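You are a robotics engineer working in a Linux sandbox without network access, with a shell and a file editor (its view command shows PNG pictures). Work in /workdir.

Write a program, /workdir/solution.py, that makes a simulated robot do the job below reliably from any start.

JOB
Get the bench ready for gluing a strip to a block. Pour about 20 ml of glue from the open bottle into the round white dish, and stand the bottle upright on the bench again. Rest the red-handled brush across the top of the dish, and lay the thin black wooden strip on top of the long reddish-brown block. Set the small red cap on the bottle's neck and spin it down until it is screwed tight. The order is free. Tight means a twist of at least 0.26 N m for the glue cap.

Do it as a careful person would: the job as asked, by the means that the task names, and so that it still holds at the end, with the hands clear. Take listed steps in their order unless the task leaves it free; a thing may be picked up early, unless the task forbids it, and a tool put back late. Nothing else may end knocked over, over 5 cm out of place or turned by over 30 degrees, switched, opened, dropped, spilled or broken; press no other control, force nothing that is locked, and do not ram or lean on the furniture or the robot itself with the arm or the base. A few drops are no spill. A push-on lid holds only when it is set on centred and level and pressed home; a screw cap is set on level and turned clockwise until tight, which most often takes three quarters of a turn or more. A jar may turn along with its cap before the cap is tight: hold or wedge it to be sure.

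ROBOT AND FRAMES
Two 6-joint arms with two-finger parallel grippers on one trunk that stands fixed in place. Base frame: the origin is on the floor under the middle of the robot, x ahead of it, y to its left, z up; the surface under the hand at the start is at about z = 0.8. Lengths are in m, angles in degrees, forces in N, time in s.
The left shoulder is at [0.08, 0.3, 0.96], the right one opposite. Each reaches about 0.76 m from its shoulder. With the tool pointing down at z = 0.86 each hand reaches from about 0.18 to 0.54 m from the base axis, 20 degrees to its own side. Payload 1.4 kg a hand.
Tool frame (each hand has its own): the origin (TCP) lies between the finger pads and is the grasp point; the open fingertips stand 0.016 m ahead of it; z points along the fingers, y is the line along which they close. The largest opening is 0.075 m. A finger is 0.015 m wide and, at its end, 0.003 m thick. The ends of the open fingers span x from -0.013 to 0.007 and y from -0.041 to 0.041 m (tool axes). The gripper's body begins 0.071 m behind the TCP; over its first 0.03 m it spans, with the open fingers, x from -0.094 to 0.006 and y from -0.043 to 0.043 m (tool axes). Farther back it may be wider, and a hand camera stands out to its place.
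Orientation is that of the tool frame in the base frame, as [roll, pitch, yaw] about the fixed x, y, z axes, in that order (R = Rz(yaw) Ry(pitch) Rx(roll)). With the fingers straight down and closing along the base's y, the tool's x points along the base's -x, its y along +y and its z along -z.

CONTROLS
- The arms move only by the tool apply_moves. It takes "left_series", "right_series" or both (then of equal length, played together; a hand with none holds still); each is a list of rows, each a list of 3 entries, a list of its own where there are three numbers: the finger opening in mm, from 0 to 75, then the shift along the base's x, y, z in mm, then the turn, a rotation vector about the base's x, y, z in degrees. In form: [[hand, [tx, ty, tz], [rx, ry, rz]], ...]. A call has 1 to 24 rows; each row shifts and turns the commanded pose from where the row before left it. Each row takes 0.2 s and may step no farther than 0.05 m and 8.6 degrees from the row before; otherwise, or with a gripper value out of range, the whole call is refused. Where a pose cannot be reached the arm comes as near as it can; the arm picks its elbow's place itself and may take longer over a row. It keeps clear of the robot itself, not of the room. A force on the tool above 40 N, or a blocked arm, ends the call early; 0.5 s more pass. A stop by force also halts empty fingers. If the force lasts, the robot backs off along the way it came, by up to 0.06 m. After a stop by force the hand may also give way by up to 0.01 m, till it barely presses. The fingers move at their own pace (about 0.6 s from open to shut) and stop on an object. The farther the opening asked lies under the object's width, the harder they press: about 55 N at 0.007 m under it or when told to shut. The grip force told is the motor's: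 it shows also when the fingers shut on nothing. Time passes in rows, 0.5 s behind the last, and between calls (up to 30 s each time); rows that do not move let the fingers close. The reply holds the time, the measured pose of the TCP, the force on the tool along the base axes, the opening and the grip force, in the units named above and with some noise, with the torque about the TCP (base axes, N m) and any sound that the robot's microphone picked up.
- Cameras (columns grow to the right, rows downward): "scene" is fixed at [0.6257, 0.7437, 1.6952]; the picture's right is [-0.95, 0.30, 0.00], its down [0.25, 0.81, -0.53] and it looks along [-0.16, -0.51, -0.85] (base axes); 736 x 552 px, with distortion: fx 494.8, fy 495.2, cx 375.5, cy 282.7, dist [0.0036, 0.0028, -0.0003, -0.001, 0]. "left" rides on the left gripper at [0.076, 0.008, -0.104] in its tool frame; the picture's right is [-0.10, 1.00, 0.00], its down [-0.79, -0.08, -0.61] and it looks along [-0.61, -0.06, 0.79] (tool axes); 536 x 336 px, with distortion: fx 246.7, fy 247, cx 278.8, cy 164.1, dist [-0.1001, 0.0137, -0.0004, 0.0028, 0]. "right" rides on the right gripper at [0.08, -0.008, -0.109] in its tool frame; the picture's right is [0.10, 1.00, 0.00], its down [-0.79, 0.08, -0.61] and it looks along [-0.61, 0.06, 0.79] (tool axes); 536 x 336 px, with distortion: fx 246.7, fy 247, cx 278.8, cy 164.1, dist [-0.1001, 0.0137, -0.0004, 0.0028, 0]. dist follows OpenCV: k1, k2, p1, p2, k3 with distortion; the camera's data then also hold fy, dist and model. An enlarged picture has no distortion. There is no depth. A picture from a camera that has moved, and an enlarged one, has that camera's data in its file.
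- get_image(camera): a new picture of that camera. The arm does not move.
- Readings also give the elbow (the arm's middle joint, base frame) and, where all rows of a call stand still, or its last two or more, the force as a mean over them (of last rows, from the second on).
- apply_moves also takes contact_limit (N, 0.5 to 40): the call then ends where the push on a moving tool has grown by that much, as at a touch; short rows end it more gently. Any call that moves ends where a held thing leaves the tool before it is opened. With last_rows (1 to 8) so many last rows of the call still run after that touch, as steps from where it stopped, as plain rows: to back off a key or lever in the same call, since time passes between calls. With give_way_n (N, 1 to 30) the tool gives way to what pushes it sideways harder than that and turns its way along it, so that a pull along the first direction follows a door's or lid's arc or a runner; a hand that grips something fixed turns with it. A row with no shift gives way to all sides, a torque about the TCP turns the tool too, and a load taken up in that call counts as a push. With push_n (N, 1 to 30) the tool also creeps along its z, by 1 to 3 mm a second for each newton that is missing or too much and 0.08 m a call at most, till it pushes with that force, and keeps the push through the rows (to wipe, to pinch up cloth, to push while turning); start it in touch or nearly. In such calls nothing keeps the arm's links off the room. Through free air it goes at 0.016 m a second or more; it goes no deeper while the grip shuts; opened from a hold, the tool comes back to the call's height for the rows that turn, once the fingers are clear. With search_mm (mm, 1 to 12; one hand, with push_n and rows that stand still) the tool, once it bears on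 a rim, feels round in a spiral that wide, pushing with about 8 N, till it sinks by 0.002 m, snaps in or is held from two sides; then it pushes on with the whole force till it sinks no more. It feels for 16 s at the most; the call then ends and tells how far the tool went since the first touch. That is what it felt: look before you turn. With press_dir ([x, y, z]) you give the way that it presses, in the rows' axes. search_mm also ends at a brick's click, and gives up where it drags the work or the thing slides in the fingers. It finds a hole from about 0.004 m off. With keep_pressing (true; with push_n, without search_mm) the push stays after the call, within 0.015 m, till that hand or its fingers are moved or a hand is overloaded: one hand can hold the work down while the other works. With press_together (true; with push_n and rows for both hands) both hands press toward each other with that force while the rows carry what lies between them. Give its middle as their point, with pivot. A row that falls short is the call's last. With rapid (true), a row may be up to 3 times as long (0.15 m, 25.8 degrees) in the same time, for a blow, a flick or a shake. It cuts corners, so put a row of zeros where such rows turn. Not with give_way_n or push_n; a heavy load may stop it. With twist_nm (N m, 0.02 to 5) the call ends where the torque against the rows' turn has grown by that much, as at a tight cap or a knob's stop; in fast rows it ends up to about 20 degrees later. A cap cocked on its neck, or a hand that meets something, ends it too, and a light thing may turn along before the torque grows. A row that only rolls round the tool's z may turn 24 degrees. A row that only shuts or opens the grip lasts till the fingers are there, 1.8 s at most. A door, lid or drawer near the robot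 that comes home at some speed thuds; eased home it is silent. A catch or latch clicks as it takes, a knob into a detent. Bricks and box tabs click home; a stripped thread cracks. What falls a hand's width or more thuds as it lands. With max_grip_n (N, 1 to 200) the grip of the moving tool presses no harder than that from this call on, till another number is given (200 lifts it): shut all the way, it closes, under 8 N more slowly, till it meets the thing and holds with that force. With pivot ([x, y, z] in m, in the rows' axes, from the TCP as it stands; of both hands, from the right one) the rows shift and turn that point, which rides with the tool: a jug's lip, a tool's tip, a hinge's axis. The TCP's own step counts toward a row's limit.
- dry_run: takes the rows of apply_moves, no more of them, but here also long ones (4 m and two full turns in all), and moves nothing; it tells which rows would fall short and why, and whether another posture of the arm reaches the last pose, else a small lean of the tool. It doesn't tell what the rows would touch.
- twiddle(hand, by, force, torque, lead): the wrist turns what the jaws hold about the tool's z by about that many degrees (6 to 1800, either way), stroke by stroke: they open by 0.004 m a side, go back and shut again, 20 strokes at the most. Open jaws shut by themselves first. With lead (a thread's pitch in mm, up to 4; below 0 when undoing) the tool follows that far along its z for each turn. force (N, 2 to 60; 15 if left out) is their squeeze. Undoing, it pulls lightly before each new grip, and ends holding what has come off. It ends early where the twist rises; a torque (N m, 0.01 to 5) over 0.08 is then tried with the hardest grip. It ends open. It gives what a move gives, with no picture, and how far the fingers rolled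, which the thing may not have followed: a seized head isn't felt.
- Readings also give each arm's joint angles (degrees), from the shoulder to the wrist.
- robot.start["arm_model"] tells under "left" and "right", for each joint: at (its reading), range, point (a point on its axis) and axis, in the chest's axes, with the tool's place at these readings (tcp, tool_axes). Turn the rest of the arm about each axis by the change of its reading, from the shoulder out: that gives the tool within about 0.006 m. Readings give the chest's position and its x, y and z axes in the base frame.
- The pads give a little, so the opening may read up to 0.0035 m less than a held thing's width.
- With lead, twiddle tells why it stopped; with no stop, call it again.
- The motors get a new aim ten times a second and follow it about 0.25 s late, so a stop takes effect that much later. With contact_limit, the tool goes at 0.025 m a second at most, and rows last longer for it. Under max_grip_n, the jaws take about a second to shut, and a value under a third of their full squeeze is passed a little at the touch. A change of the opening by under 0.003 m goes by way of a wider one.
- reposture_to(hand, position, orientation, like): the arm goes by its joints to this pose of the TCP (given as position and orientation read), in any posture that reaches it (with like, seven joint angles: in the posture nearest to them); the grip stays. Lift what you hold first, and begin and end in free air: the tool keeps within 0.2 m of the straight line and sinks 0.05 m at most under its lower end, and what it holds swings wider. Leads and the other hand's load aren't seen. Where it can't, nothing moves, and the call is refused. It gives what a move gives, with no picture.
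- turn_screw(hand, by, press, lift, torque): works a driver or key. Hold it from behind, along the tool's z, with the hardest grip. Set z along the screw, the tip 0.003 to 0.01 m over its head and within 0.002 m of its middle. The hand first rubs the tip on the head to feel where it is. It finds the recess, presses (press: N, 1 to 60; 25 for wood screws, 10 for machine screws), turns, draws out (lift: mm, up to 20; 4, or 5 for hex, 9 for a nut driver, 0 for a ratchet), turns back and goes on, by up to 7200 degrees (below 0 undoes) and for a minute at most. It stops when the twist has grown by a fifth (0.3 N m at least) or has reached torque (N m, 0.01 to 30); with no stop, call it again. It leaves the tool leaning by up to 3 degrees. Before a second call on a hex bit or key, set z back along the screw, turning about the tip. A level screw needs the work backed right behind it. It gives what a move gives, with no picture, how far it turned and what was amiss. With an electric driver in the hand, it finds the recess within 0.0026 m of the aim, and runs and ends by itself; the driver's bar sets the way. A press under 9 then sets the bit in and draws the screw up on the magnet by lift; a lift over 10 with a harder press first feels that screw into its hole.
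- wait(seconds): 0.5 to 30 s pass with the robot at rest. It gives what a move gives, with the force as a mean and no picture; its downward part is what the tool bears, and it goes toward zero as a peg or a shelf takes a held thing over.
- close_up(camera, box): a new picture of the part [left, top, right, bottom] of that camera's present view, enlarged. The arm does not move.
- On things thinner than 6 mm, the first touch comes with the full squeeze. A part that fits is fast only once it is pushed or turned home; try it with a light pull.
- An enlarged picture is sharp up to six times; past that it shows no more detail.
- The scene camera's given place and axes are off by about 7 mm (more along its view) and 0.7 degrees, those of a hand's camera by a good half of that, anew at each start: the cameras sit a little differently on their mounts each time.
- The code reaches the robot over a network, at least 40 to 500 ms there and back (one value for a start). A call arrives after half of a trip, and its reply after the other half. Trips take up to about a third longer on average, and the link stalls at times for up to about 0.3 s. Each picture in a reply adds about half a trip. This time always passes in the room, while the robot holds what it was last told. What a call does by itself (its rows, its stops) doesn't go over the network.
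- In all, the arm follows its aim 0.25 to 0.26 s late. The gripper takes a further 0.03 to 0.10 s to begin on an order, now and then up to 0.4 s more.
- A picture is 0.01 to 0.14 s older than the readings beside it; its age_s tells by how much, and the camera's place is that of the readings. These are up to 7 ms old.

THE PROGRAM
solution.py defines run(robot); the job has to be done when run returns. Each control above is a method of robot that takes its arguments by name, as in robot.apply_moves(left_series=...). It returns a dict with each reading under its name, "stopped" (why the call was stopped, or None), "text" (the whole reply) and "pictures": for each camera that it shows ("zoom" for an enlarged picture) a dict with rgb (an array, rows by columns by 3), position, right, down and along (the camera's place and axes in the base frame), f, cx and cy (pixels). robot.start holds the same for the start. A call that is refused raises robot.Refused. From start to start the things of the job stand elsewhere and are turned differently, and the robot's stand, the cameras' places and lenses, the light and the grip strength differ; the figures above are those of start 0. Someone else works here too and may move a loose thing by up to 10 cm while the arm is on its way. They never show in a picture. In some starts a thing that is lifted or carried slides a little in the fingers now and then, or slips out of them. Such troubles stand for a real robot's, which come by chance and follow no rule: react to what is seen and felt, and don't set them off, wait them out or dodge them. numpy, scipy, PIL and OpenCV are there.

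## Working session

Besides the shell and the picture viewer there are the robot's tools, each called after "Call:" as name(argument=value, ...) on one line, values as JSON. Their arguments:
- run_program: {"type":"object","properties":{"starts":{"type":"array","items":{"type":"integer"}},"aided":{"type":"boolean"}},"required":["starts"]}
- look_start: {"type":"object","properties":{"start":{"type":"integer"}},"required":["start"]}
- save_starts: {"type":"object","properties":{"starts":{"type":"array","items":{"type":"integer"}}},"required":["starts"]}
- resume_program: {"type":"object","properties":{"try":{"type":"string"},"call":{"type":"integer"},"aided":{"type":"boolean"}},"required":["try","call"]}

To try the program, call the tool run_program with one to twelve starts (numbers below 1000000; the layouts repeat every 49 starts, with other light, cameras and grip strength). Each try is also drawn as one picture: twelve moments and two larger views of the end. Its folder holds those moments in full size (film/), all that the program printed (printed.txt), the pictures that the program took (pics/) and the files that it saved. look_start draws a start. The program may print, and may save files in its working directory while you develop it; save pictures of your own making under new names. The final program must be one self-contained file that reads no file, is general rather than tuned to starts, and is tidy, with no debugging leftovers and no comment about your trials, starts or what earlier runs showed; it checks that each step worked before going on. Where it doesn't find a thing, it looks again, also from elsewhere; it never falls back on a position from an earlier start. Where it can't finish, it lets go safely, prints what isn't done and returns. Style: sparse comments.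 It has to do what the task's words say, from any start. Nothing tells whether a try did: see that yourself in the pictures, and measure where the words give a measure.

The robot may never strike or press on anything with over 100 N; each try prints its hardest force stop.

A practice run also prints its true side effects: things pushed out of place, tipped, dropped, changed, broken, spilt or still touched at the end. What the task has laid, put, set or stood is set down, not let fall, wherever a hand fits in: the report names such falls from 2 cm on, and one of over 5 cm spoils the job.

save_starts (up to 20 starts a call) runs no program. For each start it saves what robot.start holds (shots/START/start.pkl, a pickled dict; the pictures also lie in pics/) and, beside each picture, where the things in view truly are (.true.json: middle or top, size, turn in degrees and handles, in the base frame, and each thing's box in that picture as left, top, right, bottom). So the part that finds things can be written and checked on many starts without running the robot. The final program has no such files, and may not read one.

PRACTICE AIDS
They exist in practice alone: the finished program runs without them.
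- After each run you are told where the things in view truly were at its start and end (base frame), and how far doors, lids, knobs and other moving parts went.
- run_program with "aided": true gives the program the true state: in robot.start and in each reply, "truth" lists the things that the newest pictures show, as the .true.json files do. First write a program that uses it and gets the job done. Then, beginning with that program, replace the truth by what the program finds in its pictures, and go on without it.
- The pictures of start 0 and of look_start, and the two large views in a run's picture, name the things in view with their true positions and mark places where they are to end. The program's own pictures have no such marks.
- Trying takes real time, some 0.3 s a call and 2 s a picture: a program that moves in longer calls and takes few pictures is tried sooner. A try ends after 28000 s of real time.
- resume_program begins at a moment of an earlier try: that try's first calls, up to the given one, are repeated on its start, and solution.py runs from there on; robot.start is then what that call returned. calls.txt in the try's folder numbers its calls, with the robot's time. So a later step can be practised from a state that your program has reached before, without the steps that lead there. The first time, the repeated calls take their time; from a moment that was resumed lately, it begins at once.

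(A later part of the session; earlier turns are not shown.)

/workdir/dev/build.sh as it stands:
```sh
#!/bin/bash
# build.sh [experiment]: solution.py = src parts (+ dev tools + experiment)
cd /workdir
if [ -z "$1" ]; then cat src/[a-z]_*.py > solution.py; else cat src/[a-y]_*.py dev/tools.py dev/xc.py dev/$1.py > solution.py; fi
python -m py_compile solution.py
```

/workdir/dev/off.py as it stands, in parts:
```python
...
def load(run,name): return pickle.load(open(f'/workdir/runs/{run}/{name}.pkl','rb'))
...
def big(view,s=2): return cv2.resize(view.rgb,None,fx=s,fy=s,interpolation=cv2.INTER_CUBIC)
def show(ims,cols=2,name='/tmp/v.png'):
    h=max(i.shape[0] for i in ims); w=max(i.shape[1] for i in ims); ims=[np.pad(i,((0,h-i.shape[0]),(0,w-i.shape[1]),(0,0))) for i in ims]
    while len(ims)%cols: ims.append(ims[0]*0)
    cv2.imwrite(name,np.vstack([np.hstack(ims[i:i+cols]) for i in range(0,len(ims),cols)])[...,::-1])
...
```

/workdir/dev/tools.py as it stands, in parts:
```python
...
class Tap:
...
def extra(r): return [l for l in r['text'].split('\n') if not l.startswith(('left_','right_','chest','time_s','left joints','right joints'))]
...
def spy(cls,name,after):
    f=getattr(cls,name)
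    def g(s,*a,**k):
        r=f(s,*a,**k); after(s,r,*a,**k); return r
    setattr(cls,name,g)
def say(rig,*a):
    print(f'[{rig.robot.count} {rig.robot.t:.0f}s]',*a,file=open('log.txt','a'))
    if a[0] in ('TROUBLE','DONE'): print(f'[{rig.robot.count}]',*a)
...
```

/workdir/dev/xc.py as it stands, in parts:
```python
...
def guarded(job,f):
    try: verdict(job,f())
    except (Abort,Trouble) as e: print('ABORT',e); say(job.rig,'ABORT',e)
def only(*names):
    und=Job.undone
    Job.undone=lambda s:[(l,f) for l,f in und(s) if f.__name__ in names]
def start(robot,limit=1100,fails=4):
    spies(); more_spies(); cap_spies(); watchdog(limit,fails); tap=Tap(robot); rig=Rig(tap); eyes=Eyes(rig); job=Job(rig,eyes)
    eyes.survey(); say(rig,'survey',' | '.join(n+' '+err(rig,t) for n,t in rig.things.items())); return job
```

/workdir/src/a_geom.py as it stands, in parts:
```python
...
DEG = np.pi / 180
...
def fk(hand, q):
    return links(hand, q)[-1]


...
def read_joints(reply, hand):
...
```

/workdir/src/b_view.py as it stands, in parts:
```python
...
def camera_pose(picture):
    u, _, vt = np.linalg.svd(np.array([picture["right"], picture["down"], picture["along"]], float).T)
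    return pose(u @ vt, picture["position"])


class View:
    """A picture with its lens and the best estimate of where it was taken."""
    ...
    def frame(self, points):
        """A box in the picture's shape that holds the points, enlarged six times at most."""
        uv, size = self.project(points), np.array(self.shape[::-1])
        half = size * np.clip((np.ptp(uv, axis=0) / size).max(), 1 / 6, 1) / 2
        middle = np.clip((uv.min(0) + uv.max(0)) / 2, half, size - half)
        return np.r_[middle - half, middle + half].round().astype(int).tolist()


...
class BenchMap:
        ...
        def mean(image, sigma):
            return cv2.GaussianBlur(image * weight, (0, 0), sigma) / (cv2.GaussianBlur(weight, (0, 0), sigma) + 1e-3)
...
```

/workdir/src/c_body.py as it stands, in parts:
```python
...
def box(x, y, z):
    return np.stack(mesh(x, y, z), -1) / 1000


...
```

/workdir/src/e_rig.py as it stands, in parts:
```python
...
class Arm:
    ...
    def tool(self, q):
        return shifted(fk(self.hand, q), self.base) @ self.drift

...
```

View /workdir/runs/073_start24504/film.png

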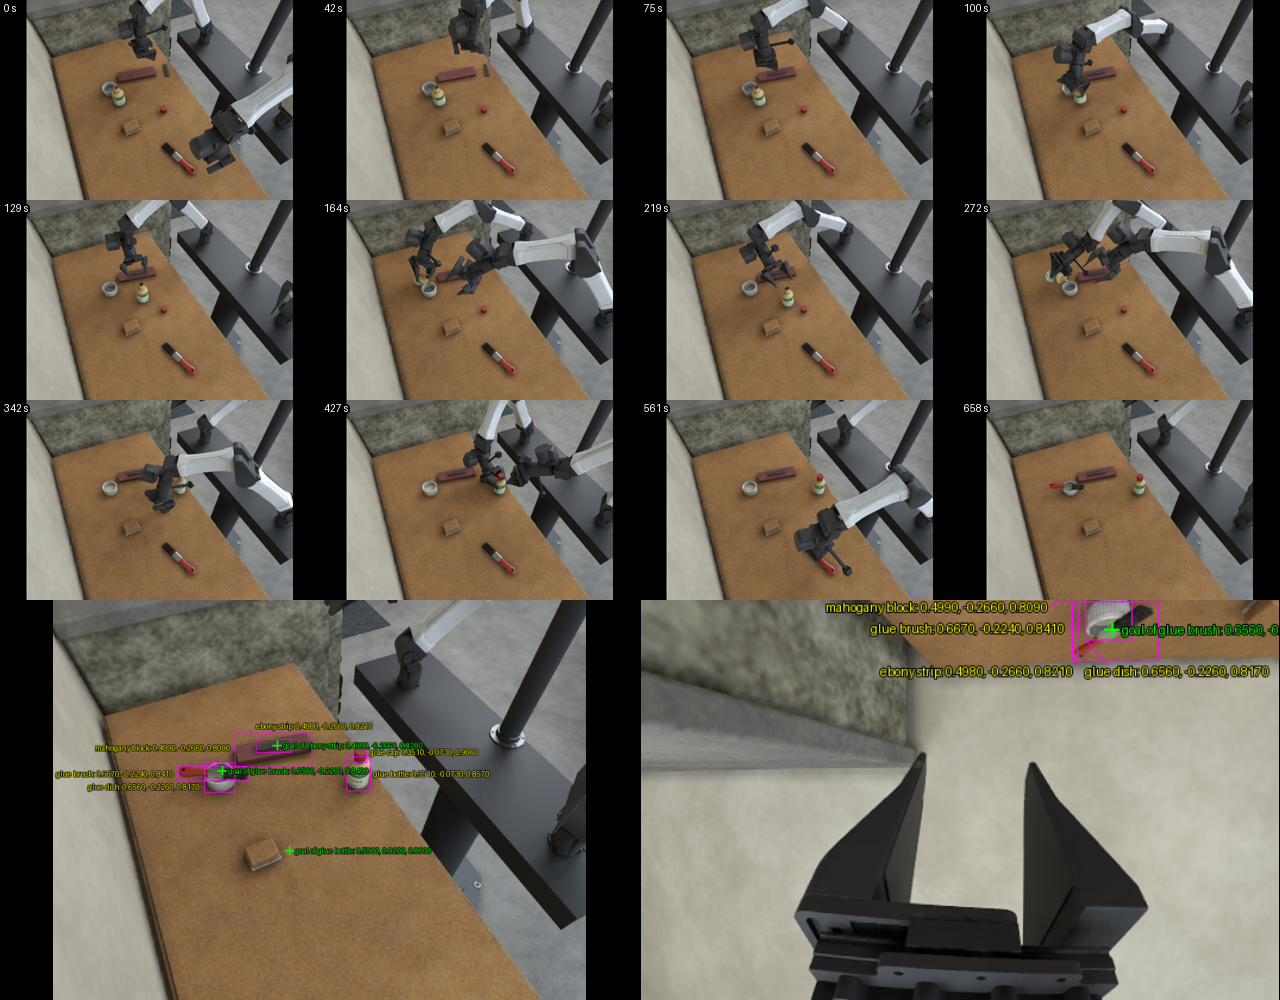

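```bash
cd /workdir/dev; cat > /tmp/m.py <<'EOF'
import cv2,numpy as np,sys,glob
run=sys.argv[1]; ims=[]
for n in sys.argv[2:]:
    f=glob.glob(f'/workdir/runs/{run}/pics/{int(n):03d}_*.png')[0]; im=cv2.imread(f); s=min(420/im.shape[1],270/im.shape[0]); im=cv2.resize(im,None,fx=s,fy=s,interpolation=cv2.INTER_AREA)
    im=np.pad(im,((0,270-im.shape[0]),(0,420-im.shape[1]),(0,0))).copy(); cv2.putText(im,f.split('/')[-1][:-4],(4,18),0,.6,(0,255,255),2); ims.append(im)
while len(ims)%3: ims.append(ims[0]*0)
cv2.imwrite('/tmp/v.png',np.vstack([np.hstack(ims[i:i+3]) for i in range(0,len(ims),3)]))
EOF
python /tmp/m.py 073_start24504 66 71 75 76 81 98 103 107 110 113 115 117
```

```text
(no output)
```

View /tmp/v.png

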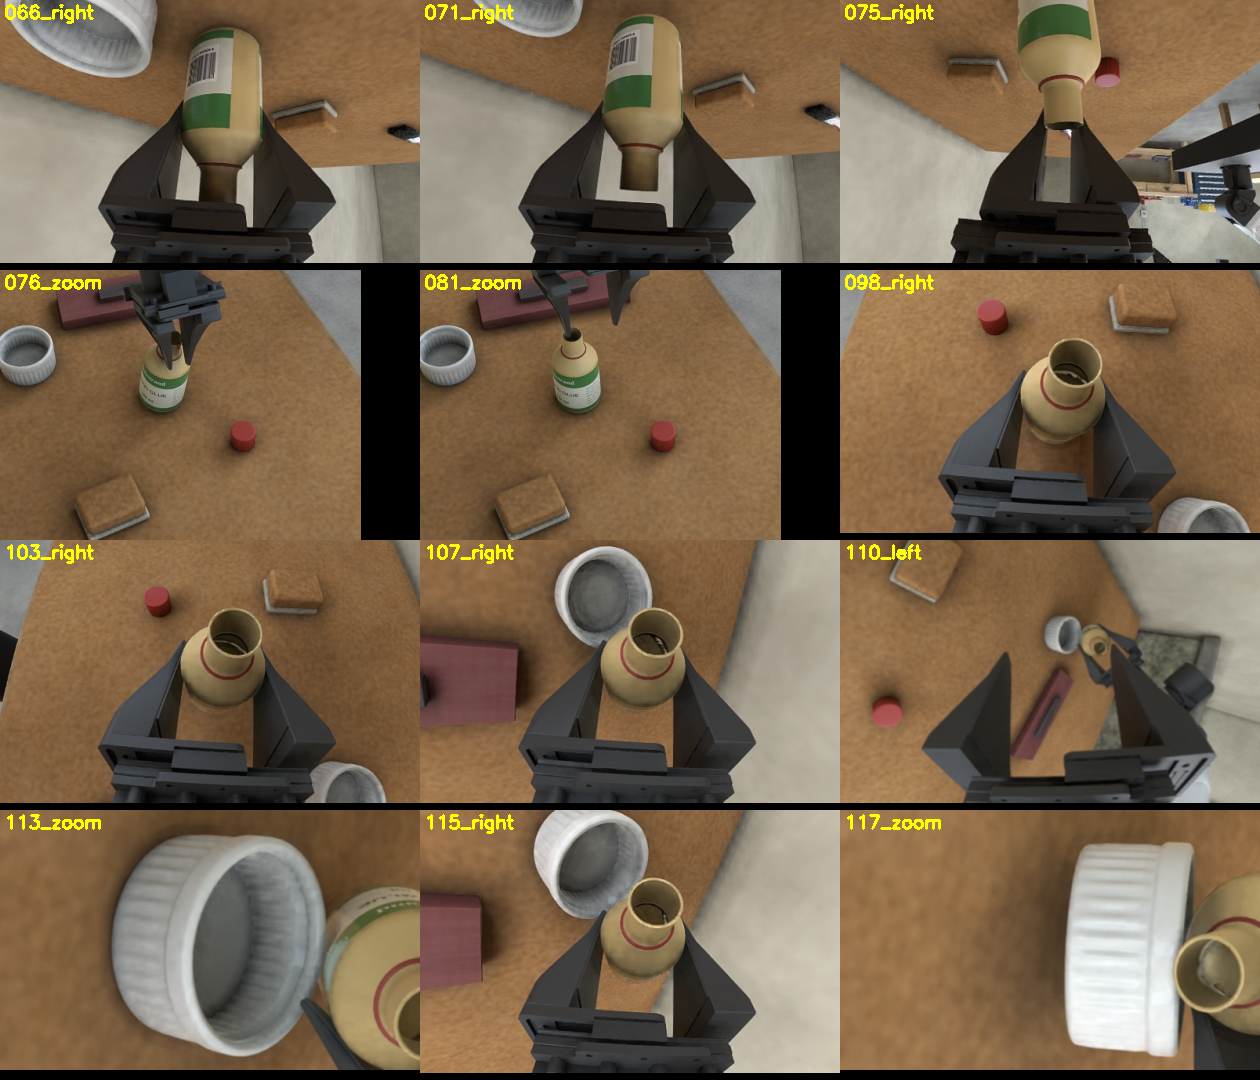

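```bash
cd /workdir; grep -n close_up runs/073_start24504/calls.txt | head -9; sed -n 84,112p runs/073_start24504/calls.txt | tr '\n' ';'; cat src/c_body.py; for n in 103 107 115 125; do python -c "
import json,sys,glob
d=json.load(open(glob.glob('runs/073_start24504/pics/$n*.json')[0])); print($n,{k:d[k] for k in ('position','along','down')})"; done
```

```text
2:2 3.9 s close_up
3:3 4.3 s close_up
4:4 4.8 s close_up
62:62 110.7 s close_up
66:66 115.7 s close_up
92:92 165.6 s close_up
96:96 172.2 s close_up
140:140 260.1 s close_up
144:144 266.5 s close_up
84 146.6 s get_image;85 151.4 s apply_moves;86 156.0 s apply_moves;87 156.2 s get_image;88 160.2 s apply_moves;89 163.9 s apply_moves;90 164.2 s get_image;91 164.9 s get_image;92 165.6 s close_up;93 168.5 s apply_moves;94 168.8 s get_image;95 171.9 s apply_moves;96 172.2 s close_up;97 174.9 s apply_moves;98 178.4 s apply_moves;99 181.8 s apply_moves;100 186.1 s apply_moves;101 190.7 s apply_moves;102 191.0 s get_image;103 193.0 s apply_moves;104 194.4 s apply_moves;105 195.8 s apply_moves;106 197.2 s apply_moves;107 198.8 s apply_moves;108 199.8 s apply_moves;109 201.1 s apply_moves;110 203.9 s apply_moves;111 204.2 s get_image;112 207.9 s apply_moves;# ---------------------------------------------------------------- the robot's shape

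# Slices of a finger: z, far edge in x, thickness. Its near edge is at x = 0.007.
FINGER = np.array([[16, -7, 3], [8, -15, 4.5], [0, -23, 6], [-8, -31, 8.5], [-19, -42, 13], [-32, -56, 19],
                   [-46, -94, 25], [-64, -94, 25]]) / 1000
TIP = np.array([0.0065, 0.0017, 0.0157])


def box(x, y, z):
    return np.stack(mesh(x, y, z), -1) / 1000


def gripper_parts(opening):
    """Convex pieces of the hand in the tool frame."""
    parts = [box([-94, 4], [-46, 46], [-88, -64]), box([-76, -12], [-31, 31], [-200, -88]),
             box([-94, 7], [-opening * 500 - 25, opening * 500 + 25], [-72, -57])]
    for side in (1, -1):
        slices = [[[x, side * (opening / 2 + y), z] for x in (0.007, far) for y in (0, thick)]
                  for z, far, thick in FINGER]
        parts += [np.array(a + b) for a, b in zip(slices, slices[1:])]
    return parts


def gripper_spheres(opening, lens):
    """Rows of centre and radius that cover the hand and its camera, the fingertips first."""
    spheres = []
    for z, far, thick in FINGER:
        count = int((0.007 - far) / (0.007 + 0.2 * (0.016 - z))) + 2
        spheres += [[x, side * (opening / 2 + y), z, 0] for side in (1, -1) for x in np.linspace(far, 0.007, count)
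                    for y in ((0, thick) if z < 0.01 else (thick / 2,))]
    spheres += [[x, y, -0.076, 0.012] for x in (-0.08, -0.055, -0.03, -0.006) for y in (-0.036, -0.012, 0.012, 0.036)]
    spheres += [[-0.044, 0, z, 0.031] for z in (-0.105, -0.13, -0.155, -0.178)] + [[-0.082, 0, -0.1, 0.018]]
    spheres += [[x, 0, -0.12, 0.011] for x in (0.0, 0.02, 0.04, 0.06)]
    return np.array(spheres + [[*(lens + [0.007, 0, -0.009]), 0.019]])


def link_spheres(hand, q):
    """Centres (per posture) and radii that cover the arm from the wrist to the shoulder."""
    shoulder, elbow, pitch, centre, W, _ = links(hand, q)
    motor = -W[..., 0]
    spheres = [(centre + 0.05 * motor, 0.035), (centre + 0.066 * motor, 0.035), ((centre + pitch) / 2, 0.036),
               (pitch, 0.042)]
    spheres += [(elbow + t * (pitch - elbow), 0.046) for t in (0, 0.2, 0.4, 0.6, 0.8)]
    spheres += [(shoulder + t * (elbow - shoulder), 0.045) for t in (0.66, 0.33)]
    return np.stack([centre for centre, _ in spheres], -2), [radius for _, radius in spheres]


def find_fingertips(views, expected):
    """Pixels of the two open fingertips: what stays dark while the cork passes behind."""
    warm = []
    for view in views:
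        level = view.rgb[..., 0].astype(np.float32) - view.rgb[..., 2]
        cork = view.colour("cork")
        around = cv2.GaussianBlur(level * cork, (0, 0), 12) / (cv2.GaussianBlur(cork, (0, 0), 12) + 0.01)
        near = cv2.GaussianBlur(cork, (0, 0), 12) > 0.15
        warm.append(np.where(near, np.clip(level / np.maximum(around, 15), 0, 1), np.nan).astype(np.float32))
    warm = np.sort(np.nan_to_num(warm), 0)[-2 if len(views) > 2 else -1:].mean(0)
    tips = []
    for u, v in np.round(expected).astype(int):
        patch = cv2.resize(warm[v - 30:v + 45, u - 35:u + 35], None, fx=4, fy=4, interpolation=cv2.INTER_CUBIC)
        count, labels, stats, _ = cv2.connectedComponentsWithStats((patch < 0.5).astype(np.uint8))
        if count < 2:
            return None
        rows, columns = np.nonzero(labels == 1 + np.argmax(stats[1:, 4]))
        top = rows <= rows.min() + 5
        if rows.min() == 0 or np.ptp(columns[top]) > 40:
            return None
        tips.append([u - 35 + (columns[top].mean() - 1.5) / 4, v - 30 + (rows.min() - 2) / 4])
    return np.array(tips)


103 {'position': [0.5136, -0.1408, 1.0157], 'along': [0.1268, 0.2917, -0.9481], 'down': [-0.0099, -0.9553, -0.2953]}
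107 {'position': [0.6002, -0.2063, 0.9692], 'along': [0.5368, -0.3951, -0.7456], 'down': [-0.1568, -0.9149, 0.372]}
115 {'position': [0.5993, -0.1857, 0.9455], 'along': [0.6341, -0.5595, -0.5337], 'down': [-0.236, -0.7974, 0.5555]}
125 {'position': [0.505, -0.1082, 1.0031], 'along': [0.0678, 0.2664, -0.9615], 'down': [0.1535, -0.955, -0.2538]}
```

```bash
cd /workdir; cat > dev/x24.py <<'EOF'
def run(robot):
    tap=Tap(robot); r=robot.start
    print({k:v for k,v in r.items() if k.startswith('right_')})
    print((read_joints(r,'right')/DEG).round(1))
    r=tap.get_image(camera='left'); r=tap.get_image(camera='right'); r=tap.get_image(camera='scene')
    for n in ('bottle','dish'): print(tap.truth[n])
    p=r['pictures']['scene']; v=View(p,camera_pose(p)); tap.close_up(camera='scene',box=v.frame(np.array(tap.truth['dish']['centre'])+box([-110,110],[-110,110],[0,90])))
EOF
bash dev/build.sh x24
```

```text
(no output)
```

Call:
resume_program(try="073_start24504", call=92, aided=true)

```text
start 24504: the program ran to its end; ended at 168 s after 4 calls; force stops 0; side effects: glue tipped; glue is still touched; glue dish is still touched; picture: runs/078_start24504/film.png
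truly, at the start (base frame, m): glue bottle middle [0.638, -0.136, 0.857], turned 100.0 degrees; glue dish middle [0.658, -0.221, 0.817], turned -179.0 degrees; cork-faced assembly bench top [0.59, 0.02, 0.8], turned -180.0 degrees; glue brush middle [0.521, 0.23, 0.808], turned -71.0 degrees; ebony strip middle [0.34, -0.231, 0.803], turned -107.0 degrees; mahogany block middle [0.499, -0.266, 0.809], turned -11.0 degrees; glue cap middle [0.47, -0.001, 0.812], turned -180.0 degrees; felt buffing block middle [0.64, 0.019, 0.815], turned -180.0 degrees
truly, at the end (base frame, m): glue bottle middle [0.673, -0.261, 0.865], turned 99.0 degrees; glue dish middle [0.663, -0.22, 0.818], turned -175.0 degrees; cork-faced assembly bench top [0.59, 0.02, 0.8], turned -180.0 degrees; glue brush middle [0.521, 0.23, 0.808], turned -71.0 degrees; ebony strip middle [0.498, -0.266, 0.821], turned 169.0 degrees; mahogany block middle [0.499, -0.266, 0.809], turned -11.0 degrees; felt buffing block middle [0.64, 0.019, 0.815], turned -180.0 degrees; glue cap middle [0.47, -0.001, 0.812], turned -180.0 degrees
{'right_position': [0.6742, -0.2571, 0.8673], 'right_orientation': [146.8, -12.5, 97.2], 'right_ft_force': [-5.6, 0.6, 2.4], 'right_moment': [-0.03, 0.15, -0.02], 'right_gripper_width': 0.0527, 'right_gripper_force': 31.1, 'right_joint angles': [-4.4, 59.2, 0.0, 53.3, 36.1, 73.3, 86.9], 'right_elbow': [0.3072, -0.3181, 1.0944]}
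[ -4.4  59.1  53.4  36.  -16.7  86.9]
{'name': 'glue bottle', 'centre': [0.673, -0.261, 0.865], 'size': [0.053, 0.053, 0.114], 'yaw': 99.0, 'tilt': 48, 'foot_top_z': [0.803, 0.927]}
{'name': 'glue dish', 'centre': [0.663, -0.22, 0.818], 'size': [0.07, 0.068, 0.035], 'yaw': -175.0, 'tilt': 0, 'foot_top_z': [0.8, 0.835]}
```

Call:
resume_program(try="073_start24504", call=96, aided=true)

```text
start 24504: the program ran to its end; ended at 174 s after 4 calls; force stops 0; side effects: glue tipped; glue dish was pushed out of place; glue is still touched; glue dish is still touched; picture: runs/079_start24504/film.png
truly, at the start (base frame, m): glue bottle middle [0.638, -0.136, 0.857], turned 100.0 degrees; glue dish middle [0.658, -0.221, 0.817], turned -179.0 degrees; cork-faced assembly bench top [0.59, 0.02, 0.8], turned -180.0 degrees; glue brush middle [0.521, 0.23, 0.808], turned -71.0 degrees; ebony strip middle [0.34, -0.231, 0.803], turned -107.0 degrees; mahogany block middle [0.499, -0.266, 0.809], turned -11.0 degrees; glue cap middle [0.47, -0.001, 0.812], turned -180.0 degrees; felt buffing block middle [0.64, 0.019, 0.815], turned -180.0 degrees
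truly, at the end (base frame, m): glue bottle middle [0.689, -0.271, 0.865], turned 68.0 degrees; glue dish middle [0.671, -0.239, 0.832], turned -153.0 degrees; cork-faced assembly bench top [0.59, 0.02, 0.8], turned -180.0 degrees; glue brush middle [0.521, 0.23, 0.808], turned -71.0 degrees; ebony strip middle [0.498, -0.266, 0.821], turned 169.0 degrees; mahogany block middle [0.499, -0.266, 0.809], turned -11.0 degrees; felt buffing block middle [0.64, 0.019, 0.815], turned -180.0 degrees; glue cap middle [0.47, -0.001, 0.812], turned -180.0 degrees
{'right_position': [0.6916, -0.2662, 0.8697], 'right_orientation': [134.8, 15.0, 95.3], 'right_ft_force': [5.7, -0.5, -0.1], 'right_moment': [0.08, 0.14, 0.06], 'right_gripper_width': 0.0522, 'right_gripper_force': 32.2, 'right_joint angles': [1.2, 50.4, 0.0, 72.7, 10.2, 97.5, 76.4], 'right_elbow': [0.2817, -0.296, 1.1291]}
[ 1.2 50.4 72.7 10.3  7.5 76.4]
{'name': 'glue bottle', 'centre': [0.69, -0.271, 0.865], 'size': [0.053, 0.053, 0.114], 'yaw': 68.0, 'tilt': 78, 'foot_top_z': [0.822, 0.908]}
{'name': 'glue dish', 'centre': [0.671, -0.239, 0.832], 'size': [0.07, 0.068, 0.035], 'yaw': -153.0, 'tilt': 33, 'foot_top_z': [0.797, 0.866]}
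```

```bash
cd /workdir; cat > dev/x25.py <<'EOF'
def pour_spies():
    def pl(s,r,paths,*a,**k):
        for arm,path in paths.items():
            if arm.held and arm.held.name=='bottle':
                say(s,'    moved',arm.hand,'belief-goal',((arm.T-arm.tool(path[-1]))[:3,3]*1000).round(1),'belief-read',((arm.T-fk(arm.hand,arm.reading))[:3,3]*1000).round(1),'drift',(arm.drift[:3,3]*1000).round(1),'sag',(arm.sag/DEG).round(1),'q',(arm.q/DEG).round())
    spy(Rig,'play',pl)
def run(robot):
    pour_spies(); only('lay_strip','pour'); job=start(robot,600,4)
    for a in job.rig.arms.values(): say(job.rig,'cal',(a.offset/DEG).round(1),(a.base*1000).round(1))
    guarded(job,job.work)
EOF
bash dev/build.sh x25
python - <<'EOF'
import glob,re,numpy as np
for d in sorted(glob.glob('/workdir/runs/07[01]_start*')):
    L=[l for l in open(d+'/log.txt') if ' glue ' in l]
    E=np.array([[float(x) for x in re.findall(r'\[([^\]]*)\]',l)[1].split()] for l in L])
    print(d[-12:],'belief-truth mean',E.mean(0).round(0),'max',abs(E).max(0).round(0))
EOF
```

```text
070_start111 belief-truth mean [ 3. -1. -1.] max [3. 3. 2.]
070_start194 belief-truth mean [ 3. -4. -0.] max [3. 6. 2.]
070_start209 belief-truth mean [ 4. -3. -1.] max [4. 4. 3.]
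070_start210 belief-truth mean [3. 1. 0.] max [3. 3. 2.]
070_start211 belief-truth mean [4. 1. 1.] max [4. 2. 2.]
070_start212 belief-truth mean [ 5. -2.  2.] max [6. 4. 3.]
070_start213 belief-truth mean [ 2. -2.  1.] max [3. 4. 2.]
070_start214 belief-truth mean [ 2. -1.  0.] max [2. 3. 1.]
070_start215 belief-truth mean [ 3. -0.  2.] max [4. 2. 2.]
070_start216 belief-truth mean [-2. -2.  0.] max [3. 4. 1.]
070_start217 belief-truth mean [ 2. -1.  1.] max [2. 4. 2.]
/070_start96 belief-truth mean [2. 0. 0.] max [3. 2. 2.]
071_start213 belief-truth mean [ 2. -2.  1.] max [3. 4. 1.]
071_start218 belief-truth mean [3. 2. 1.] max [4. 3. 2.]
071_start219 belief-truth mean [2. 0. 0.] max [2. 2. 1.]
071_start220 belief-truth mean [ 3. -1.  1.] max [4. 2. 2.]
071_start221 belief-truth mean [2. 2. 0.] max [3. 2. 1.]
071_start222 belief-truth mean [ 2. -0. -1.] max [2. 3. 2.]
071_start223 belief-truth mean [3. 0. 1.] max [4. 2. 1.]
071_start224 belief-truth mean [ 1. -1.  0.] max [2. 3. 2.]
071_start225 belief-truth mean [ 4. -2. -1.] max [5. 4. 3.]
071_start226 belief-truth mean [ 3. -1.  0.] max [3. 4. 2.]
071_start227 belief-truth mean [5. 0. 1.] max [6. 2. 2.]
071_start228 belief-truth mean [1. 0. 0.] max [1. 1. 1.]
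```

Call:
run_program(starts=[24504], aided=true)

```text
start 24504: the program ran to its end; ended at 241 s after 141 calls; force stops 0; side effects: none; picture: runs/080_start24504/film.png
truly, at the start (base frame, m): glue bottle middle [0.638, -0.136, 0.857], turned 100.0 degrees; glue dish middle [0.658, -0.221, 0.817], turned -179.0 degrees; cork-faced assembly bench top [0.59, 0.02, 0.8], turned -180.0 degrees; glue brush middle [0.521, 0.23, 0.808], turned -71.0 degrees; ebony strip middle [0.34, -0.231, 0.803], turned -107.0 degrees; mahogany block middle [0.499, -0.266, 0.809], turned -11.0 degrees; glue cap middle [0.47, -0.001, 0.812], turned -180.0 degrees; felt buffing block middle [0.64, 0.019, 0.815], turned -180.0 degrees
truly, at the end (base frame, m): glue bottle middle [0.38, -0.039, 0.857], turned 174.0 degrees; glue dish middle [0.658, -0.221, 0.817], turned -179.0 degrees; cork-faced assembly bench top [0.59, 0.02, 0.8], turned -180.0 degrees; glue brush middle [0.521, 0.23, 0.808], turned -71.0 degrees; ebony strip middle [0.501, -0.266, 0.821], turned 169.0 degrees; mahogany block middle [0.499, -0.266, 0.809], turned -11.0 degrees
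lacks [] poured 19.9 cpu 28 wall 381
```

```bash
cd /workdir; cut -c1-210 runs/080_start24504/log.txt | sed 's/  */ /g' | sed -n 1,75p
```

```text
[19 26s] survey bottle [ 1.9 -0.7 0. ] lean 0/0 | dish [ 1.3 -0.5 0.5] lean 0/0 | block [ 1.5 -0.2 0. ] 0d lean 0/0 | brush [1.4 2.4 0. ] -0d lean 0/0 | cap [ 1.9 -0.3 0. ] lean 0/0 | strip [1. 0.1 0.5] -0
[19 26s] cal [ 0.7 0.3 0.4 -1.6 2.1 1.2] [-3.7 1.8 5. ]
[19 26s] cal [-0.3 0.2 0.5 0.9 -0.4 -0.9] [ 6.2 -0. 3. ]
[19 26s] BEGIN lay_strip
[30 57s] hold strip 1.00 change [-0.1 -0. 0.2] [-0. 0. 0.] belief [ 1.1 -0.2 -0.5] 0d lean 0/0 w 0.019
[30 57s] grasp right strip tilt 0 x 0 True [ 1.1 -0.2 -0.5] 0d lean 0/0 w 0.019 drift [-0.6 -1.8 -0.4]
[32 60s] hold strip 1.00 change [-0.7 -0.2 1.6] [-0. 1. 0.] belief [ 0.9 -0.4 0.1] 0d lean 0/0 w 0.019
[35 67s] hold strip 0.98 change [ 1. -0.1 -4.7] [-0. -3. 0.] belief [1.1 0.3 5.7] -0d lean 0/4 w 0.0189
[37 71s] lowered [0.4 0.5 0.1] [ 1.4 0.5 -0.4] 0d lean 0/0
[41 76s] released right
[41 76s] END lay_strip
[41 76s] BEGIN pour
[54 98s] hold bottle 0.91 change [-1. -0.7 1.1] [-0. 1. 0.] belief [3.7 0.8 0. ] lean 0/0 w 0.0518
[54 98s] grasp right bottle tilt 35 x 2 True [3.7 0.8 0. ] lean 0/0 w 0.0518 drift [ 0.9 -1.6 0.1]
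[55 101s] moved right belief-goal [-4.5 -0.9 -9.4] belief-read [ 2.1 -5.1 -3.9] drift [ 0.9 -1.6 0.1] sag [ 0.1 -0.1 -1.1 0.2 -0.1 0.1] q [ 14. 62. 37. 50. -12. -17.]
[56 102s] moved right belief-goal [0.2 0.1 6.6] belief-read [ 2.3 -5.1 -4.1] drift [ 0.9 -1.6 0.1] sag [ 0.1 -0. -0.3 -0.5 -0.1 0.1] q [ 14. 62. 35. 50. -12. -17.]
[57 103s] moved right belief-goal [-0.9 -0.2 -4.7] belief-read [ 2.2 -5.1 -4. ] drift [ 0.9 -1.6 0.1] sag [ 0.1 -0.7 0.5 -1. -0.2 0.1] q [ 14. 63. 35. 50. -12. -17.]
[58 103s] hold bottle 0.85 change [-0.1 -0.1 0.1] [ 0. -0. 0.] belief [ 2.7 1. -0.3] lean 1/1 w 0.0518
[59 110s] moved right belief-goal [ 0. -1.3 -3.1] belief-read [ 2.1 -4.7 -2.8] drift [ 1.7 -0.7 0.3] sag [ 0.1 -0.7 -0. -0.5 -0.4 0.1] q [ 22. 37. 80. 45. -30. -58.]
[60 110s] hold bottle 0.80 change [-0.6 -0.3 0.1] [ 0. -1. 0.] belief [1.8 1.8 0.4] lean 0/0 w 0.0514
[61 112s] moved right belief-goal [-0.5 -0.4 1.9] belief-read [ 2.8 -5.7 -3.2] drift [ 2.7 -1.5 0.2] sag [ 0.1 -0.4 -0.3 -0.4 -0.3 0.1] q [ 23. 38. 82. 42. -30. -57.]
[62 114s] moved right belief-goal [-0.9 -0.3 2. ] belief-read [ 2.7 -5.7 -3.2] drift [ 2.7 -1.5 0.2] sag [ 0.1 -0.4 -0.3 -0.4 -0.3 0.1] q [ 23. 39. 82. 42. -30. -58.]
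[63 115s] moved right belief-goal [ 0.4 -0.1 4.7] belief-read [ 2.7 -5.7 -3.2] drift [ 2.7 -1.5 0.2] sag [ 0.1 -0.4 -0.3 -0.4 -0.3 0.1] q [ 23. 39. 83. 41. -30. -57.]
[63 115s] lowered [ 0.4 -0.1 -1.3] [ 2.4 1.9 -1.3] lean 0/0
[64 116s] moved right belief-goal [-0.2 0.3 2.2] belief-read [ 2.7 -5.7 -3.2] drift [ 2.7 -1.5 0.2] sag [ 0.1 -0.4 -0.3 -0.4 -0.3 0.1] q [ 23. 39. 83. 41. -30. -57.]
[67 120s] released right
[78 141s] hold bottle 0.79 change [0.9 0.3 0. ] [ 0. -1. 0.] belief [1.7 0. 0. ] lean 0/0 w 0.0524
[78 141s] grasp right bottle tilt -55 x 1 True [1.7 0. 0. ] lean 0/0 w 0.0524 drift [-2. 2.2 -1.2]
[79 144s] moved right belief-goal [-2.9 -1.4 -7.9] belief-read [ 4.2 -4.2 -0.5] drift [-2. 2.2 -1.2] sag [ 0.1 -0.5 -0.2 0. -0.5 0.1] q [ 9. 46. 89. 40. -55. 97.]
[80 145s] moved right belief-goal [ 0.4 0.3 -2.2] belief-read [ 4.3 -4.2 -0.6] drift [-2. 2.2 -1.2] sag [ 0. -0.7 -0.1 -0.1 -0.7 -0.1] q [ 9. 46. 88. 40. -55. 98.]
[81 145s] hold bottle 0.80 change [0.3 0.2 0.1] [ 0. -0. -0.] belief [ 2.5 0.2 -0.5] lean 1/1 w 0.0524
[82 145s] hold bottle 0.81 change [-0.1 -0. 0. ] [-0. 0. -0.] belief [ 2.5 0.4 -0.4] lean 1/1 w 0.0524
[84 155s] moved right belief-goal [-0.8 1.1 0.2] belief-read [ 3.6 -4.4 -3.8] drift [-3. 1.7 -0.4] sag [ 0. -0.8 0.4 -1.7 -0.7 0.1] q [ -7. 64. 57. 13. -40. 88.]
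[85 155s] hold bottle 0.75 change [-0.4 -0.3 0.1] [-0. 0. 0.] belief [ 2.2 -0.6 -0.1] lean 49/49 w 0.0524
[90 164s] glue 0.0 tilt 48.7 [ 1.4 -0.1 0.8] lean 49/49
[91 169s] moved right belief-goal [-3.3 0.7 -5.8] belief-read [ 3.1 -0.1 -6.4] drift [ 0.4 -0.6 2.4] sag [ 0. -0.8 -0.4 -1.6 -0.6 0.2] q [ -7. 60. 71. -10. -37. 83.]
[92 169s] hold bottle 0.75 change [-0.2 0.2 -0.1] [0. 0. 0.] belief [ 2.2 0.3 -0. ] lean 65/66 w 0.0524
[93 172s] moved right belief-goal [ 0.3 0.3 -0.7] belief-read [ 4. -2.9 -8.5] drift [-1.9 -2.5 1.9] sag [ 0. -0.9 -0.2 -1.7 -0.6 0.2] q [ -7. 60. 76. -24. -34. 79.]
[94 172s] glue 0.0 tilt 77.5 [ 2.3 -0.5 0.6] lean 77/78
[95 174s] moved right belief-goal [-0. 0.1 -0.5] belief-read [ 4.2 -2.9 -8.5] drift [-1.9 -2.5 1.9] sag [ 0. -1. -0.1 -1.9 -0.5 0.3] q [ -7. 60. 77. -25. -34. 78.]
[96 174s] glue 0.0 tilt 79.2 [ 2.1 -0.7 0.7] lean 79/80
[97 176s] moved right belief-goal [-0.1 0.2 -2. ] belief-read [ 4.3 -3. -8.5] drift [-1.9 -2.5 1.9] sag [-0. -1.1 -0. -2. -0.5 0.3] q [ -6. 60. 78. -28. -34. 77.]
[98 176s] glue 0.0 tilt 80.7 [ 2. -0.6 0.1] lean 81/81
[99 178s] moved right belief-goal [ 0.5 -0.3 0.5] belief-read [ 4.4 -3. -8.5] drift [-1.9 -2.5 1.9] sag [ 0. -1.1 0.2 -2.4 -0.4 0.2] q [ -6. 60. 79. -29. -34. 77.]
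[100 178s] glue 0.0 tilt 82.0 [ 2.5 -1. 0.5] lean 82/83
[101 180s] moved right belief-goal [-0.5 -0.2 -1. ] belief-read [ 4.6 -3.1 -8.4] drift [-1.9 -2.5 1.9] sag [ 0.1 -1.2 0.2 -2.4 -0.3 0.1] q [ -6. 60. 80. -32. -33. 76.]
[102 180s] glue 2.0 tilt 83.9 [ 2.4 -0.9 0. ] lean 84/84
[103 181s] moved right belief-goal [-0. -0.1 0. ] belief-read [ 4.7 -3.1 -8.4] drift [-1.9 -2.5 1.9] sag [ 0.1 -1.2 0.2 -2.3 -0.3 0. ] q [ -6. 60. 80. -33. -33. 76.]
[104 181s] glue 4.4 tilt 85.2 [ 2.8 -0.7 1.2] lean 85/86
[105 183s] moved right belief-goal [-0.5 -0.1 0.5] belief-read [ 4.8 -3.2 -8.4] drift [-1.9 -2.5 1.9] sag [ 0.1 -1.1 0. -1.9 -0.3 0.2] q [ -6. 59. 81. -35. -33. 75.]
[106 183s] glue 8.3 tilt 86.7 [ 2.2 -0.7 0.7] lean 87/87
[107 185s] moved right belief-goal [-0.5 -0.3 -0.8] belief-read [ 4.8 -3.2 -8.4] drift [-1.9 -2.5 1.9] sag [ 0.1 -1.1 -0.1 -1.9 -0.3 0.3] q [ -6. 59. 81. -35. -33. 75.]
[108 185s] glue 11.4 tilt 86.8 [ 2.2 -0.9 -0.1] lean 87/87
[109 186s] moved right belief-goal [-0.1 -0.2 0.2] belief-read [ 4.8 -3.2 -8.4] drift [-1.9 -2.5 1.9] sag [ 0.1 -1.1 -0.1 -1.8 -0.3 0.3] q [ -6. 59. 81. -35. -33. 75.]
[110 186s] glue 11.9 tilt 87.1 [ 2.5 -0.8 0.3] lean 87/88
[111 188s] moved right belief-goal [ 0.6 -0.4 0.2] belief-read [ 4.9 -3.2 -8.4] drift [-1.9 -2.5 1.9] sag [ 0.1 -1.1 -0. -2. -0.4 0.3] q [ -6. 59. 81. -35. -33. 75.]
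[112 188s] glue 12.5 tilt 87.4 [ 2.1 -0.9 0.8] lean 87/88
[113 190s] moved right belief-goal [0.2 0.6 1. ] belief-read [ 4.9 -3.2 -8.4] drift [-1.9 -2.5 1.9] sag [ 0.1 -1.1 0.1 -2. -0.3 0.2] q [ -6. 59. 81. -36. -33. 75.]
[114 190s] glue 15.2 tilt 88.0 [ 2.6 -1.9 0.9] lean 88/89
[115 192s] moved right belief-goal [ 0.3 -0.4 0.5] belief-read [ 4.9 -3.2 -8.4] drift [-1.9 -2.5 1.9] sag [ 0.1 -1.1 0.2 -2.1 -0.2 0.3] q [ -6. 59. 81. -36. -33. 74.]
[116 192s] glue 16.8 tilt 88.1 [ 2.8 -1.9 0.5] lean 88/89
[117 193s] moved right belief-goal [-0. 0.7 0.1] belief-read [ 4.9 -3.2 -8.4] drift [-1.9 -2.5 1.9] sag [ 0.1 -1.2 0.1 -1.8 -0.2 0.2] q [ -6. 59. 82. -36. -33. 75.]
[118 193s] glue 17.3 tilt 88.1 [ 2.4 -0.8 0.1] lean 88/89
[119 195s] moved right belief-goal [-0.1 -0.7 0.1] belief-read [ 5. -3.2 -8.4] drift [-1.9 -2.5 1.9] sag [ 0.1 -1.2 0.1 -1.8 -0.2 0.2] q [ -6. 59. 82. -36. -33. 74.]
[120 195s] glue 18.9 tilt 88.4 [ 2.3 -2.1 1.5] lean 88/89
[121 197s] moved right belief-goal [1. 0.9 5.4] belief-read [ 3.5 -2.6 -8.5] drift [-1.9 -2.5 1.9] sag [ 0.1 -0.8 -0.1 -1.1 -0.3 0.3] q [ -7. 59. 72. -13. -36. 82.]
[123 200s] glue 19.9 tilt 69.1 [ 2.3 -3.5 -0.9] lean 69/70
[124 202s] moved right belief-goal [ 0.6 0.7 -0.3] belief-read [ 2. -2. -7.9] drift [-1.9 -2.5 1.9] sag [ 0. -0.8 -0.2 -0.9 -0.4 0.3] q [ -7. 63. 58. 10. -40. 89.]
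[128 220s] moved right belief-goal [2.5 0.9 2.8] belief-read [-0. -3.2 -1. ] drift [-1.9 -2.5 1.9] sag [ 0. -0.4 -0.1 0. -1.1 -0. ] q [ 17. 43. 94. 53. -55. 76.]
[129 220s] hold bottle 0.78 change [ 0.7 0.2 -0. ] [ 0. -0. 0.] belief [ 2.1 -0.2 -0.4] lean 2/3 w 0.0524
[130 223s] moved right belief-goal [ 0.8 -0. -0. ] belief-read [ 5.4 -4.3 0. ] drift [-3.3 2.1 -1.2] sag [ 0. -0.5 0.1 -0.1 -1.1 0.1] q [ 17. 46. 95. 51. -55. 76.]
[131 224s] moved right belief-goal [1.2 0.4 2.4] belief-read [ 5.4 -4.4 0. ] drift [-3.3 2.1 -1.2] sag [ 0. -0.5 0.1 -0.1 -1.1 0.1] q [ 17. 47. 95. 49. -55. 77.]
[132 226s] moved right belief-goal [1.2 0.5 5.4] belief-read [ 5.4 -4.4 -0. ] drift [-3.3 2.1 -1.2] sag [ 0. -0.5 0.1 -0.1 -1.1 0.1] q [ 17. 47. 95. 49. -56. 77.]
[132 226s] lowered [ 1.2 0.5 -0.6] [ 2.2 0.5 -0.6] lean 0/0
[133 227s] moved right belief-goal [ 0.7 -0.1 2.4] belief-read [ 5.4 -4.3 -0. ] drift [-3.3 2.1 -1.2] sag [ 0. -0.5 0.1 -0.1 -1.1 0.1] q [ 17. 47. 95. 49. -56. 77.]
```

```bash
cd /workdir; sed -n 56,68p runs/073_start24504/calls.txt | tr '\n' ';'; sed -n 132,189p src/a_geom.py; cat > dev/x24.py <<'EOF'
def run(robot):
    tap=Tap(robot); r=robot.start
    def rep(tag,r): print(tag,r['time_s'],r['right_position'],r['right_orientation'],(read_joints(r,'right')/DEG).round(1),extra(r)[:3])
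    rep('start',r); r0=r
    for _ in range(2): rep('wait',tap.wait(seconds=.7))
    print(robot.dry_run(right_series=[[0,[0,0,0],[0,0,0]]])['text'])
    print(robot.dry_run(right_series=[[0,[0,0,900],[0,0,0]]])['text'])
    r=tap.apply_moves(right_series=[[50,[0,0,0],[0,0,0]]]*3); rep('still',r)
    r=tap.apply_moves(right_series=[[50,[0,0,20],[0,0,0]]]*4+[[50,[0,0,0],[0,0,0]]]*3); rep('up80',r)
    p=(np.array(r0['right_position'])+[0,0,.08]).tolist()
    r=tap.apply_moves(right_series=[[50,[0,0,-10],[0,0,0]]]*2+[[50,[0,0,0],[0,0,0]]]*3); rep('down20',r)
    r=tap.reposture_to(hand='right',position=p,orientation=r0['right_orientation'],like=r['right_joint angles']); rep('repost',r); print(p,r['text'])
    r=tap.apply_moves(right_series=[[50,[0,0,0],[0,0,0]]]*3); rep('still',r)
    r=tap.apply_moves(right_series=[[50,[0,0,-10],[0,0,0]]]*2+[[50,[0,0,0],[0,0,0]]]*3); rep('down20',r)
    r=tap.apply_moves(right_series=[[50,[0,0,10],[0,0,0]]]*2+[[50,[0,0,0],[0,0,0]]]*3); rep('up20',r)
EOF
bash dev/build.sh x24
```

```text
56 101.2 s apply_moves;57 102.5 s apply_moves;58 102.8 s get_image;59 108.3 s apply_moves;60 109.8 s wait;61 110.1 s get_image;62 110.7 s close_up;63 112.4 s apply_moves;64 114.7 s apply_moves;65 115.0 s get_image;66 115.7 s close_up;67 120.5 s apply_moves;68 122.2 s apply_moves;SIDE = {"left": 1, "right": -1}
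UPPER_ARM, FOREARM, WRIST, ELBOW_BEND = 0.264, 0.2522, 0.074, 13.76 * DEG
TOOL = np.array([0.044, 0.0, 0.1665])
LOW = np.array([-110, -85, 24, -88, -88, -118]) * DEG
HIGH = np.array([110, 115, 172, 88, 88, 118]) * DEG


def arm_base(hand):
    return np.array([0.06, 0.3 * SIDE[hand], 0.96])


def links(hand, q):
    """Shoulder, elbow, wrist pitch joint, wrist centre, wrist link axes and tool pose."""
    q = np.moveaxis(np.asarray(q, float), -1, 0)
    R = rz(q[0])
    shoulder = arm_base(hand) + 0.02 * R[..., 0]
    elbow = shoulder + UPPER_ARM * (R @ ry(q[1]))[..., 2]
    pitch = elbow + FOREARM * (R @ ry(q[1] + q[2] - ELBOW_BEND))[..., 2]
    W = R @ ry(q[1] + q[2] + q[3])
    centre = pitch + WRIST * W[..., 2]
    R = W @ rx(q[4]) @ rz(q[5])
    return shoulder, elbow, pitch, centre, W, pose(R, centre + R @ TOOL)


def fk(hand, q):
    return links(hand, q)[-1]


def ik(hand, T):
    """Joint angles; out of reach, the elbow comes out straight and so beyond its limit."""
    w = T[..., :3, 3] - T[..., :3, :3] @ TOOL - arm_base(hand)
    q0 = np.arctan2(w[..., 1], w[..., 0])
    M = rz(-q0) @ T[..., :3, :3]
    s = np.arctan2(M[..., 0, 2], M[..., 2, 2])
    s = np.where(s < -np.pi / 2, s + 2 * np.pi, s)
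    r = np.hypot(w[..., 0], w[..., 1]) - 0.02 - WRIST * np.sin(s)
    z = w[..., 2] - WRIST * np.cos(s)
    c = np.clip((r * r + z * z - UPPER_ARM ** 2 - FOREARM ** 2) / (2 * UPPER_ARM * FOREARM), -1, 1)
    e = np.arccos(c)
    q1 = np.arctan2(r, z) - np.arctan2(FOREARM * np.sin(e), UPPER_ARM + FOREARM * c)
    q2 = e + ELBOW_BEND
    return np.stack([q0, q1, q2, s - q1 - q2, -np.arcsin(np.clip(M[..., 1, 2], -1, 1)),
                     np.arctan2(M[..., 1, 0], M[..., 1, 1])], -1)


def read_pose(reply, hand):
    R = Rotation.from_euler("xyz", reply[hand + "_orientation"], degrees=True).as_matrix()
    return pose(R, reply[hand + "_position"])


def read_joints(reply, hand):
    q = ik(hand, read_pose(reply, hand))
    if q[2] > ELBOW_BEND + 6 * DEG and abs(q[4]) < 84 * DEG:
        return q
    a, s = np.array(reply[hand + "_joint angles"])[[0, 1, 3, 4, 5, 6]] * DEG, -SIDE[hand]
    return np.array([s * a[0], a[1], a[2], a[3], s * (a[4] - np.pi / 2), s * a[5]])
```

Call:
resume_program(try="073_start24504", call=59, aided=true)

```text
start 24504: the program ran to its end; ended at 124 s after 11 calls; force stops 0; side effects: none; picture: runs/081_start24504/film.png
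truly, at the start (base frame, m): glue bottle middle [0.638, -0.136, 0.857], turned 100.0 degrees; glue dish middle [0.658, -0.221, 0.817], turned -179.0 degrees; cork-faced assembly bench top [0.59, 0.02, 0.8], turned -180.0 degrees; glue brush middle [0.521, 0.23, 0.808], turned -71.0 degrees; ebony strip middle [0.34, -0.231, 0.803], turned -107.0 degrees; mahogany block middle [0.499, -0.266, 0.809], turned -11.0 degrees; glue cap middle [0.47, -0.001, 0.812], turned -180.0 degrees; felt buffing block middle [0.64, 0.019, 0.815], turned -180.0 degrees
truly, at the end (base frame, m): glue bottle middle [0.532, -0.105, 0.857], turned 113.0 degrees; glue dish middle [0.658, -0.221, 0.817], turned -179.0 degrees; cork-faced assembly bench top [0.59, 0.02, 0.8], turned -180.0 degrees; glue brush middle [0.521, 0.23, 0.808], turned -71.0 degrees; ebony strip middle [0.498, -0.266, 0.821], turned 169.0 degrees; mahogany block middle [0.499, -0.266, 0.809], turned -11.0 degrees; glue cap middle [0.47, -0.001, 0.812], turned -180.0 degrees; felt buffing block middle [0.64, 0.019, 0.815], turned -180.0 degrees
start 108.3 [0.5157, -0.0695, 0.9113] [-176.9, 33.8, -95.5] [ 21.7  42.3  64.1  53.6 -28.  -56.8] ['stopped in row 19 (right hand): the held thing left the tool; the commanded pose is now the measured one']
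wait 109.8 [0.5161, -0.0706, 0.9108] [-176.9, 33.8, -95.6] [ 21.6  42.3  64.2  53.5 -28.  -56.9] []
wait 111.3 [0.5161, -0.0706, 0.9108] [-176.9, 33.8, -95.6] [ 21.6  42.3  64.2  53.5 -28.  -56.9] []
every row is in reach
right hand would fall short: row 1 (row 1: joint 4 at its end (1 is at the shoulder); short by 0.794 m and 0.0 degrees; no clear posture reaches the last pose from here)
still 113.4 [0.5161, -0.0706, 0.9107] [-176.9, 33.8, -95.6] [ 21.6  42.3  64.2  53.5 -28.  -56.9] []
up80 115.6 [0.5159, -0.0701, 0.9926] [-176.3, 34.1, -95.2] [ 21.6  45.3  40.3  73.8 -28.  -56.9] []
down20 117.4 [0.5163, -0.0706, 0.9595] [-178.4, 33.1, -96.4] [ 21.6  45.4  47.4  68.6 -28.  -56.9] []
repost 118.5 [0.5171, -0.0691, 1.001] [-175.1, 34.6, -94.5] [ 21.7  45.1  39.1  74.2 -28.  -56.8] []
[0.5157, -0.0695, 0.9913] time_s: 118.5
left_position: [0.2572, 0.3554, 1.0934]
left_orientation: [178.9, 51.4, -164.1]
left_ft_force: [0.5, 0.1, 0.0]
left_moment: [0.0, -0.02, 0.01]
left_gripper_width: 0.0747
left_gripper_force: 0.0
left_joint angles: [-13.7, -45.8, 0.0, 117.6, 56.9, 92.8, 1.4]
left_elbow: [-0.1062, 0.2607, 1.1429]
right_position: [0.5171, -0.0691, 1.001]
right_orientation: [-175.1, 34.6, -94.5]
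right_ft_force: [2.2, 0.2, 2.0]
right_moment: [0.02, 0.0, 0.04]
right_gripper_width: 0.05
right_gripper_force: 0.0
right_joint angles: [21.7, 45.2, 0.0, 38.9, 74.3, 62.0, -56.9]
right_elbow: [0.2549, -0.2221, 1.1452]
chest position: [0.0, -0.0, 0.9602]
chest axes: [[1.0, 0.0, 0.0], [0.0, 1.0, 0.0], [0.0, 0.0, 1.0]]
still 119.8 [0.5173, -0.0694, 1.0007] [-175.1, 34.5, -94.5] [ 21.7  45.2  38.9  74.3 -28.  -56.9] []
down20 121.7 [0.515, -0.0706, 0.9622] [-178.2, 33.2, -96.3] [ 21.6  44.8  47.9  68.5 -28.  -56.8] []
up20 123.5 [0.5159, -0.0699, 0.995] [-176.2, 34.1, -95.1] [ 21.6  45.6  39.2  74.5 -28.  -56.9] []
```

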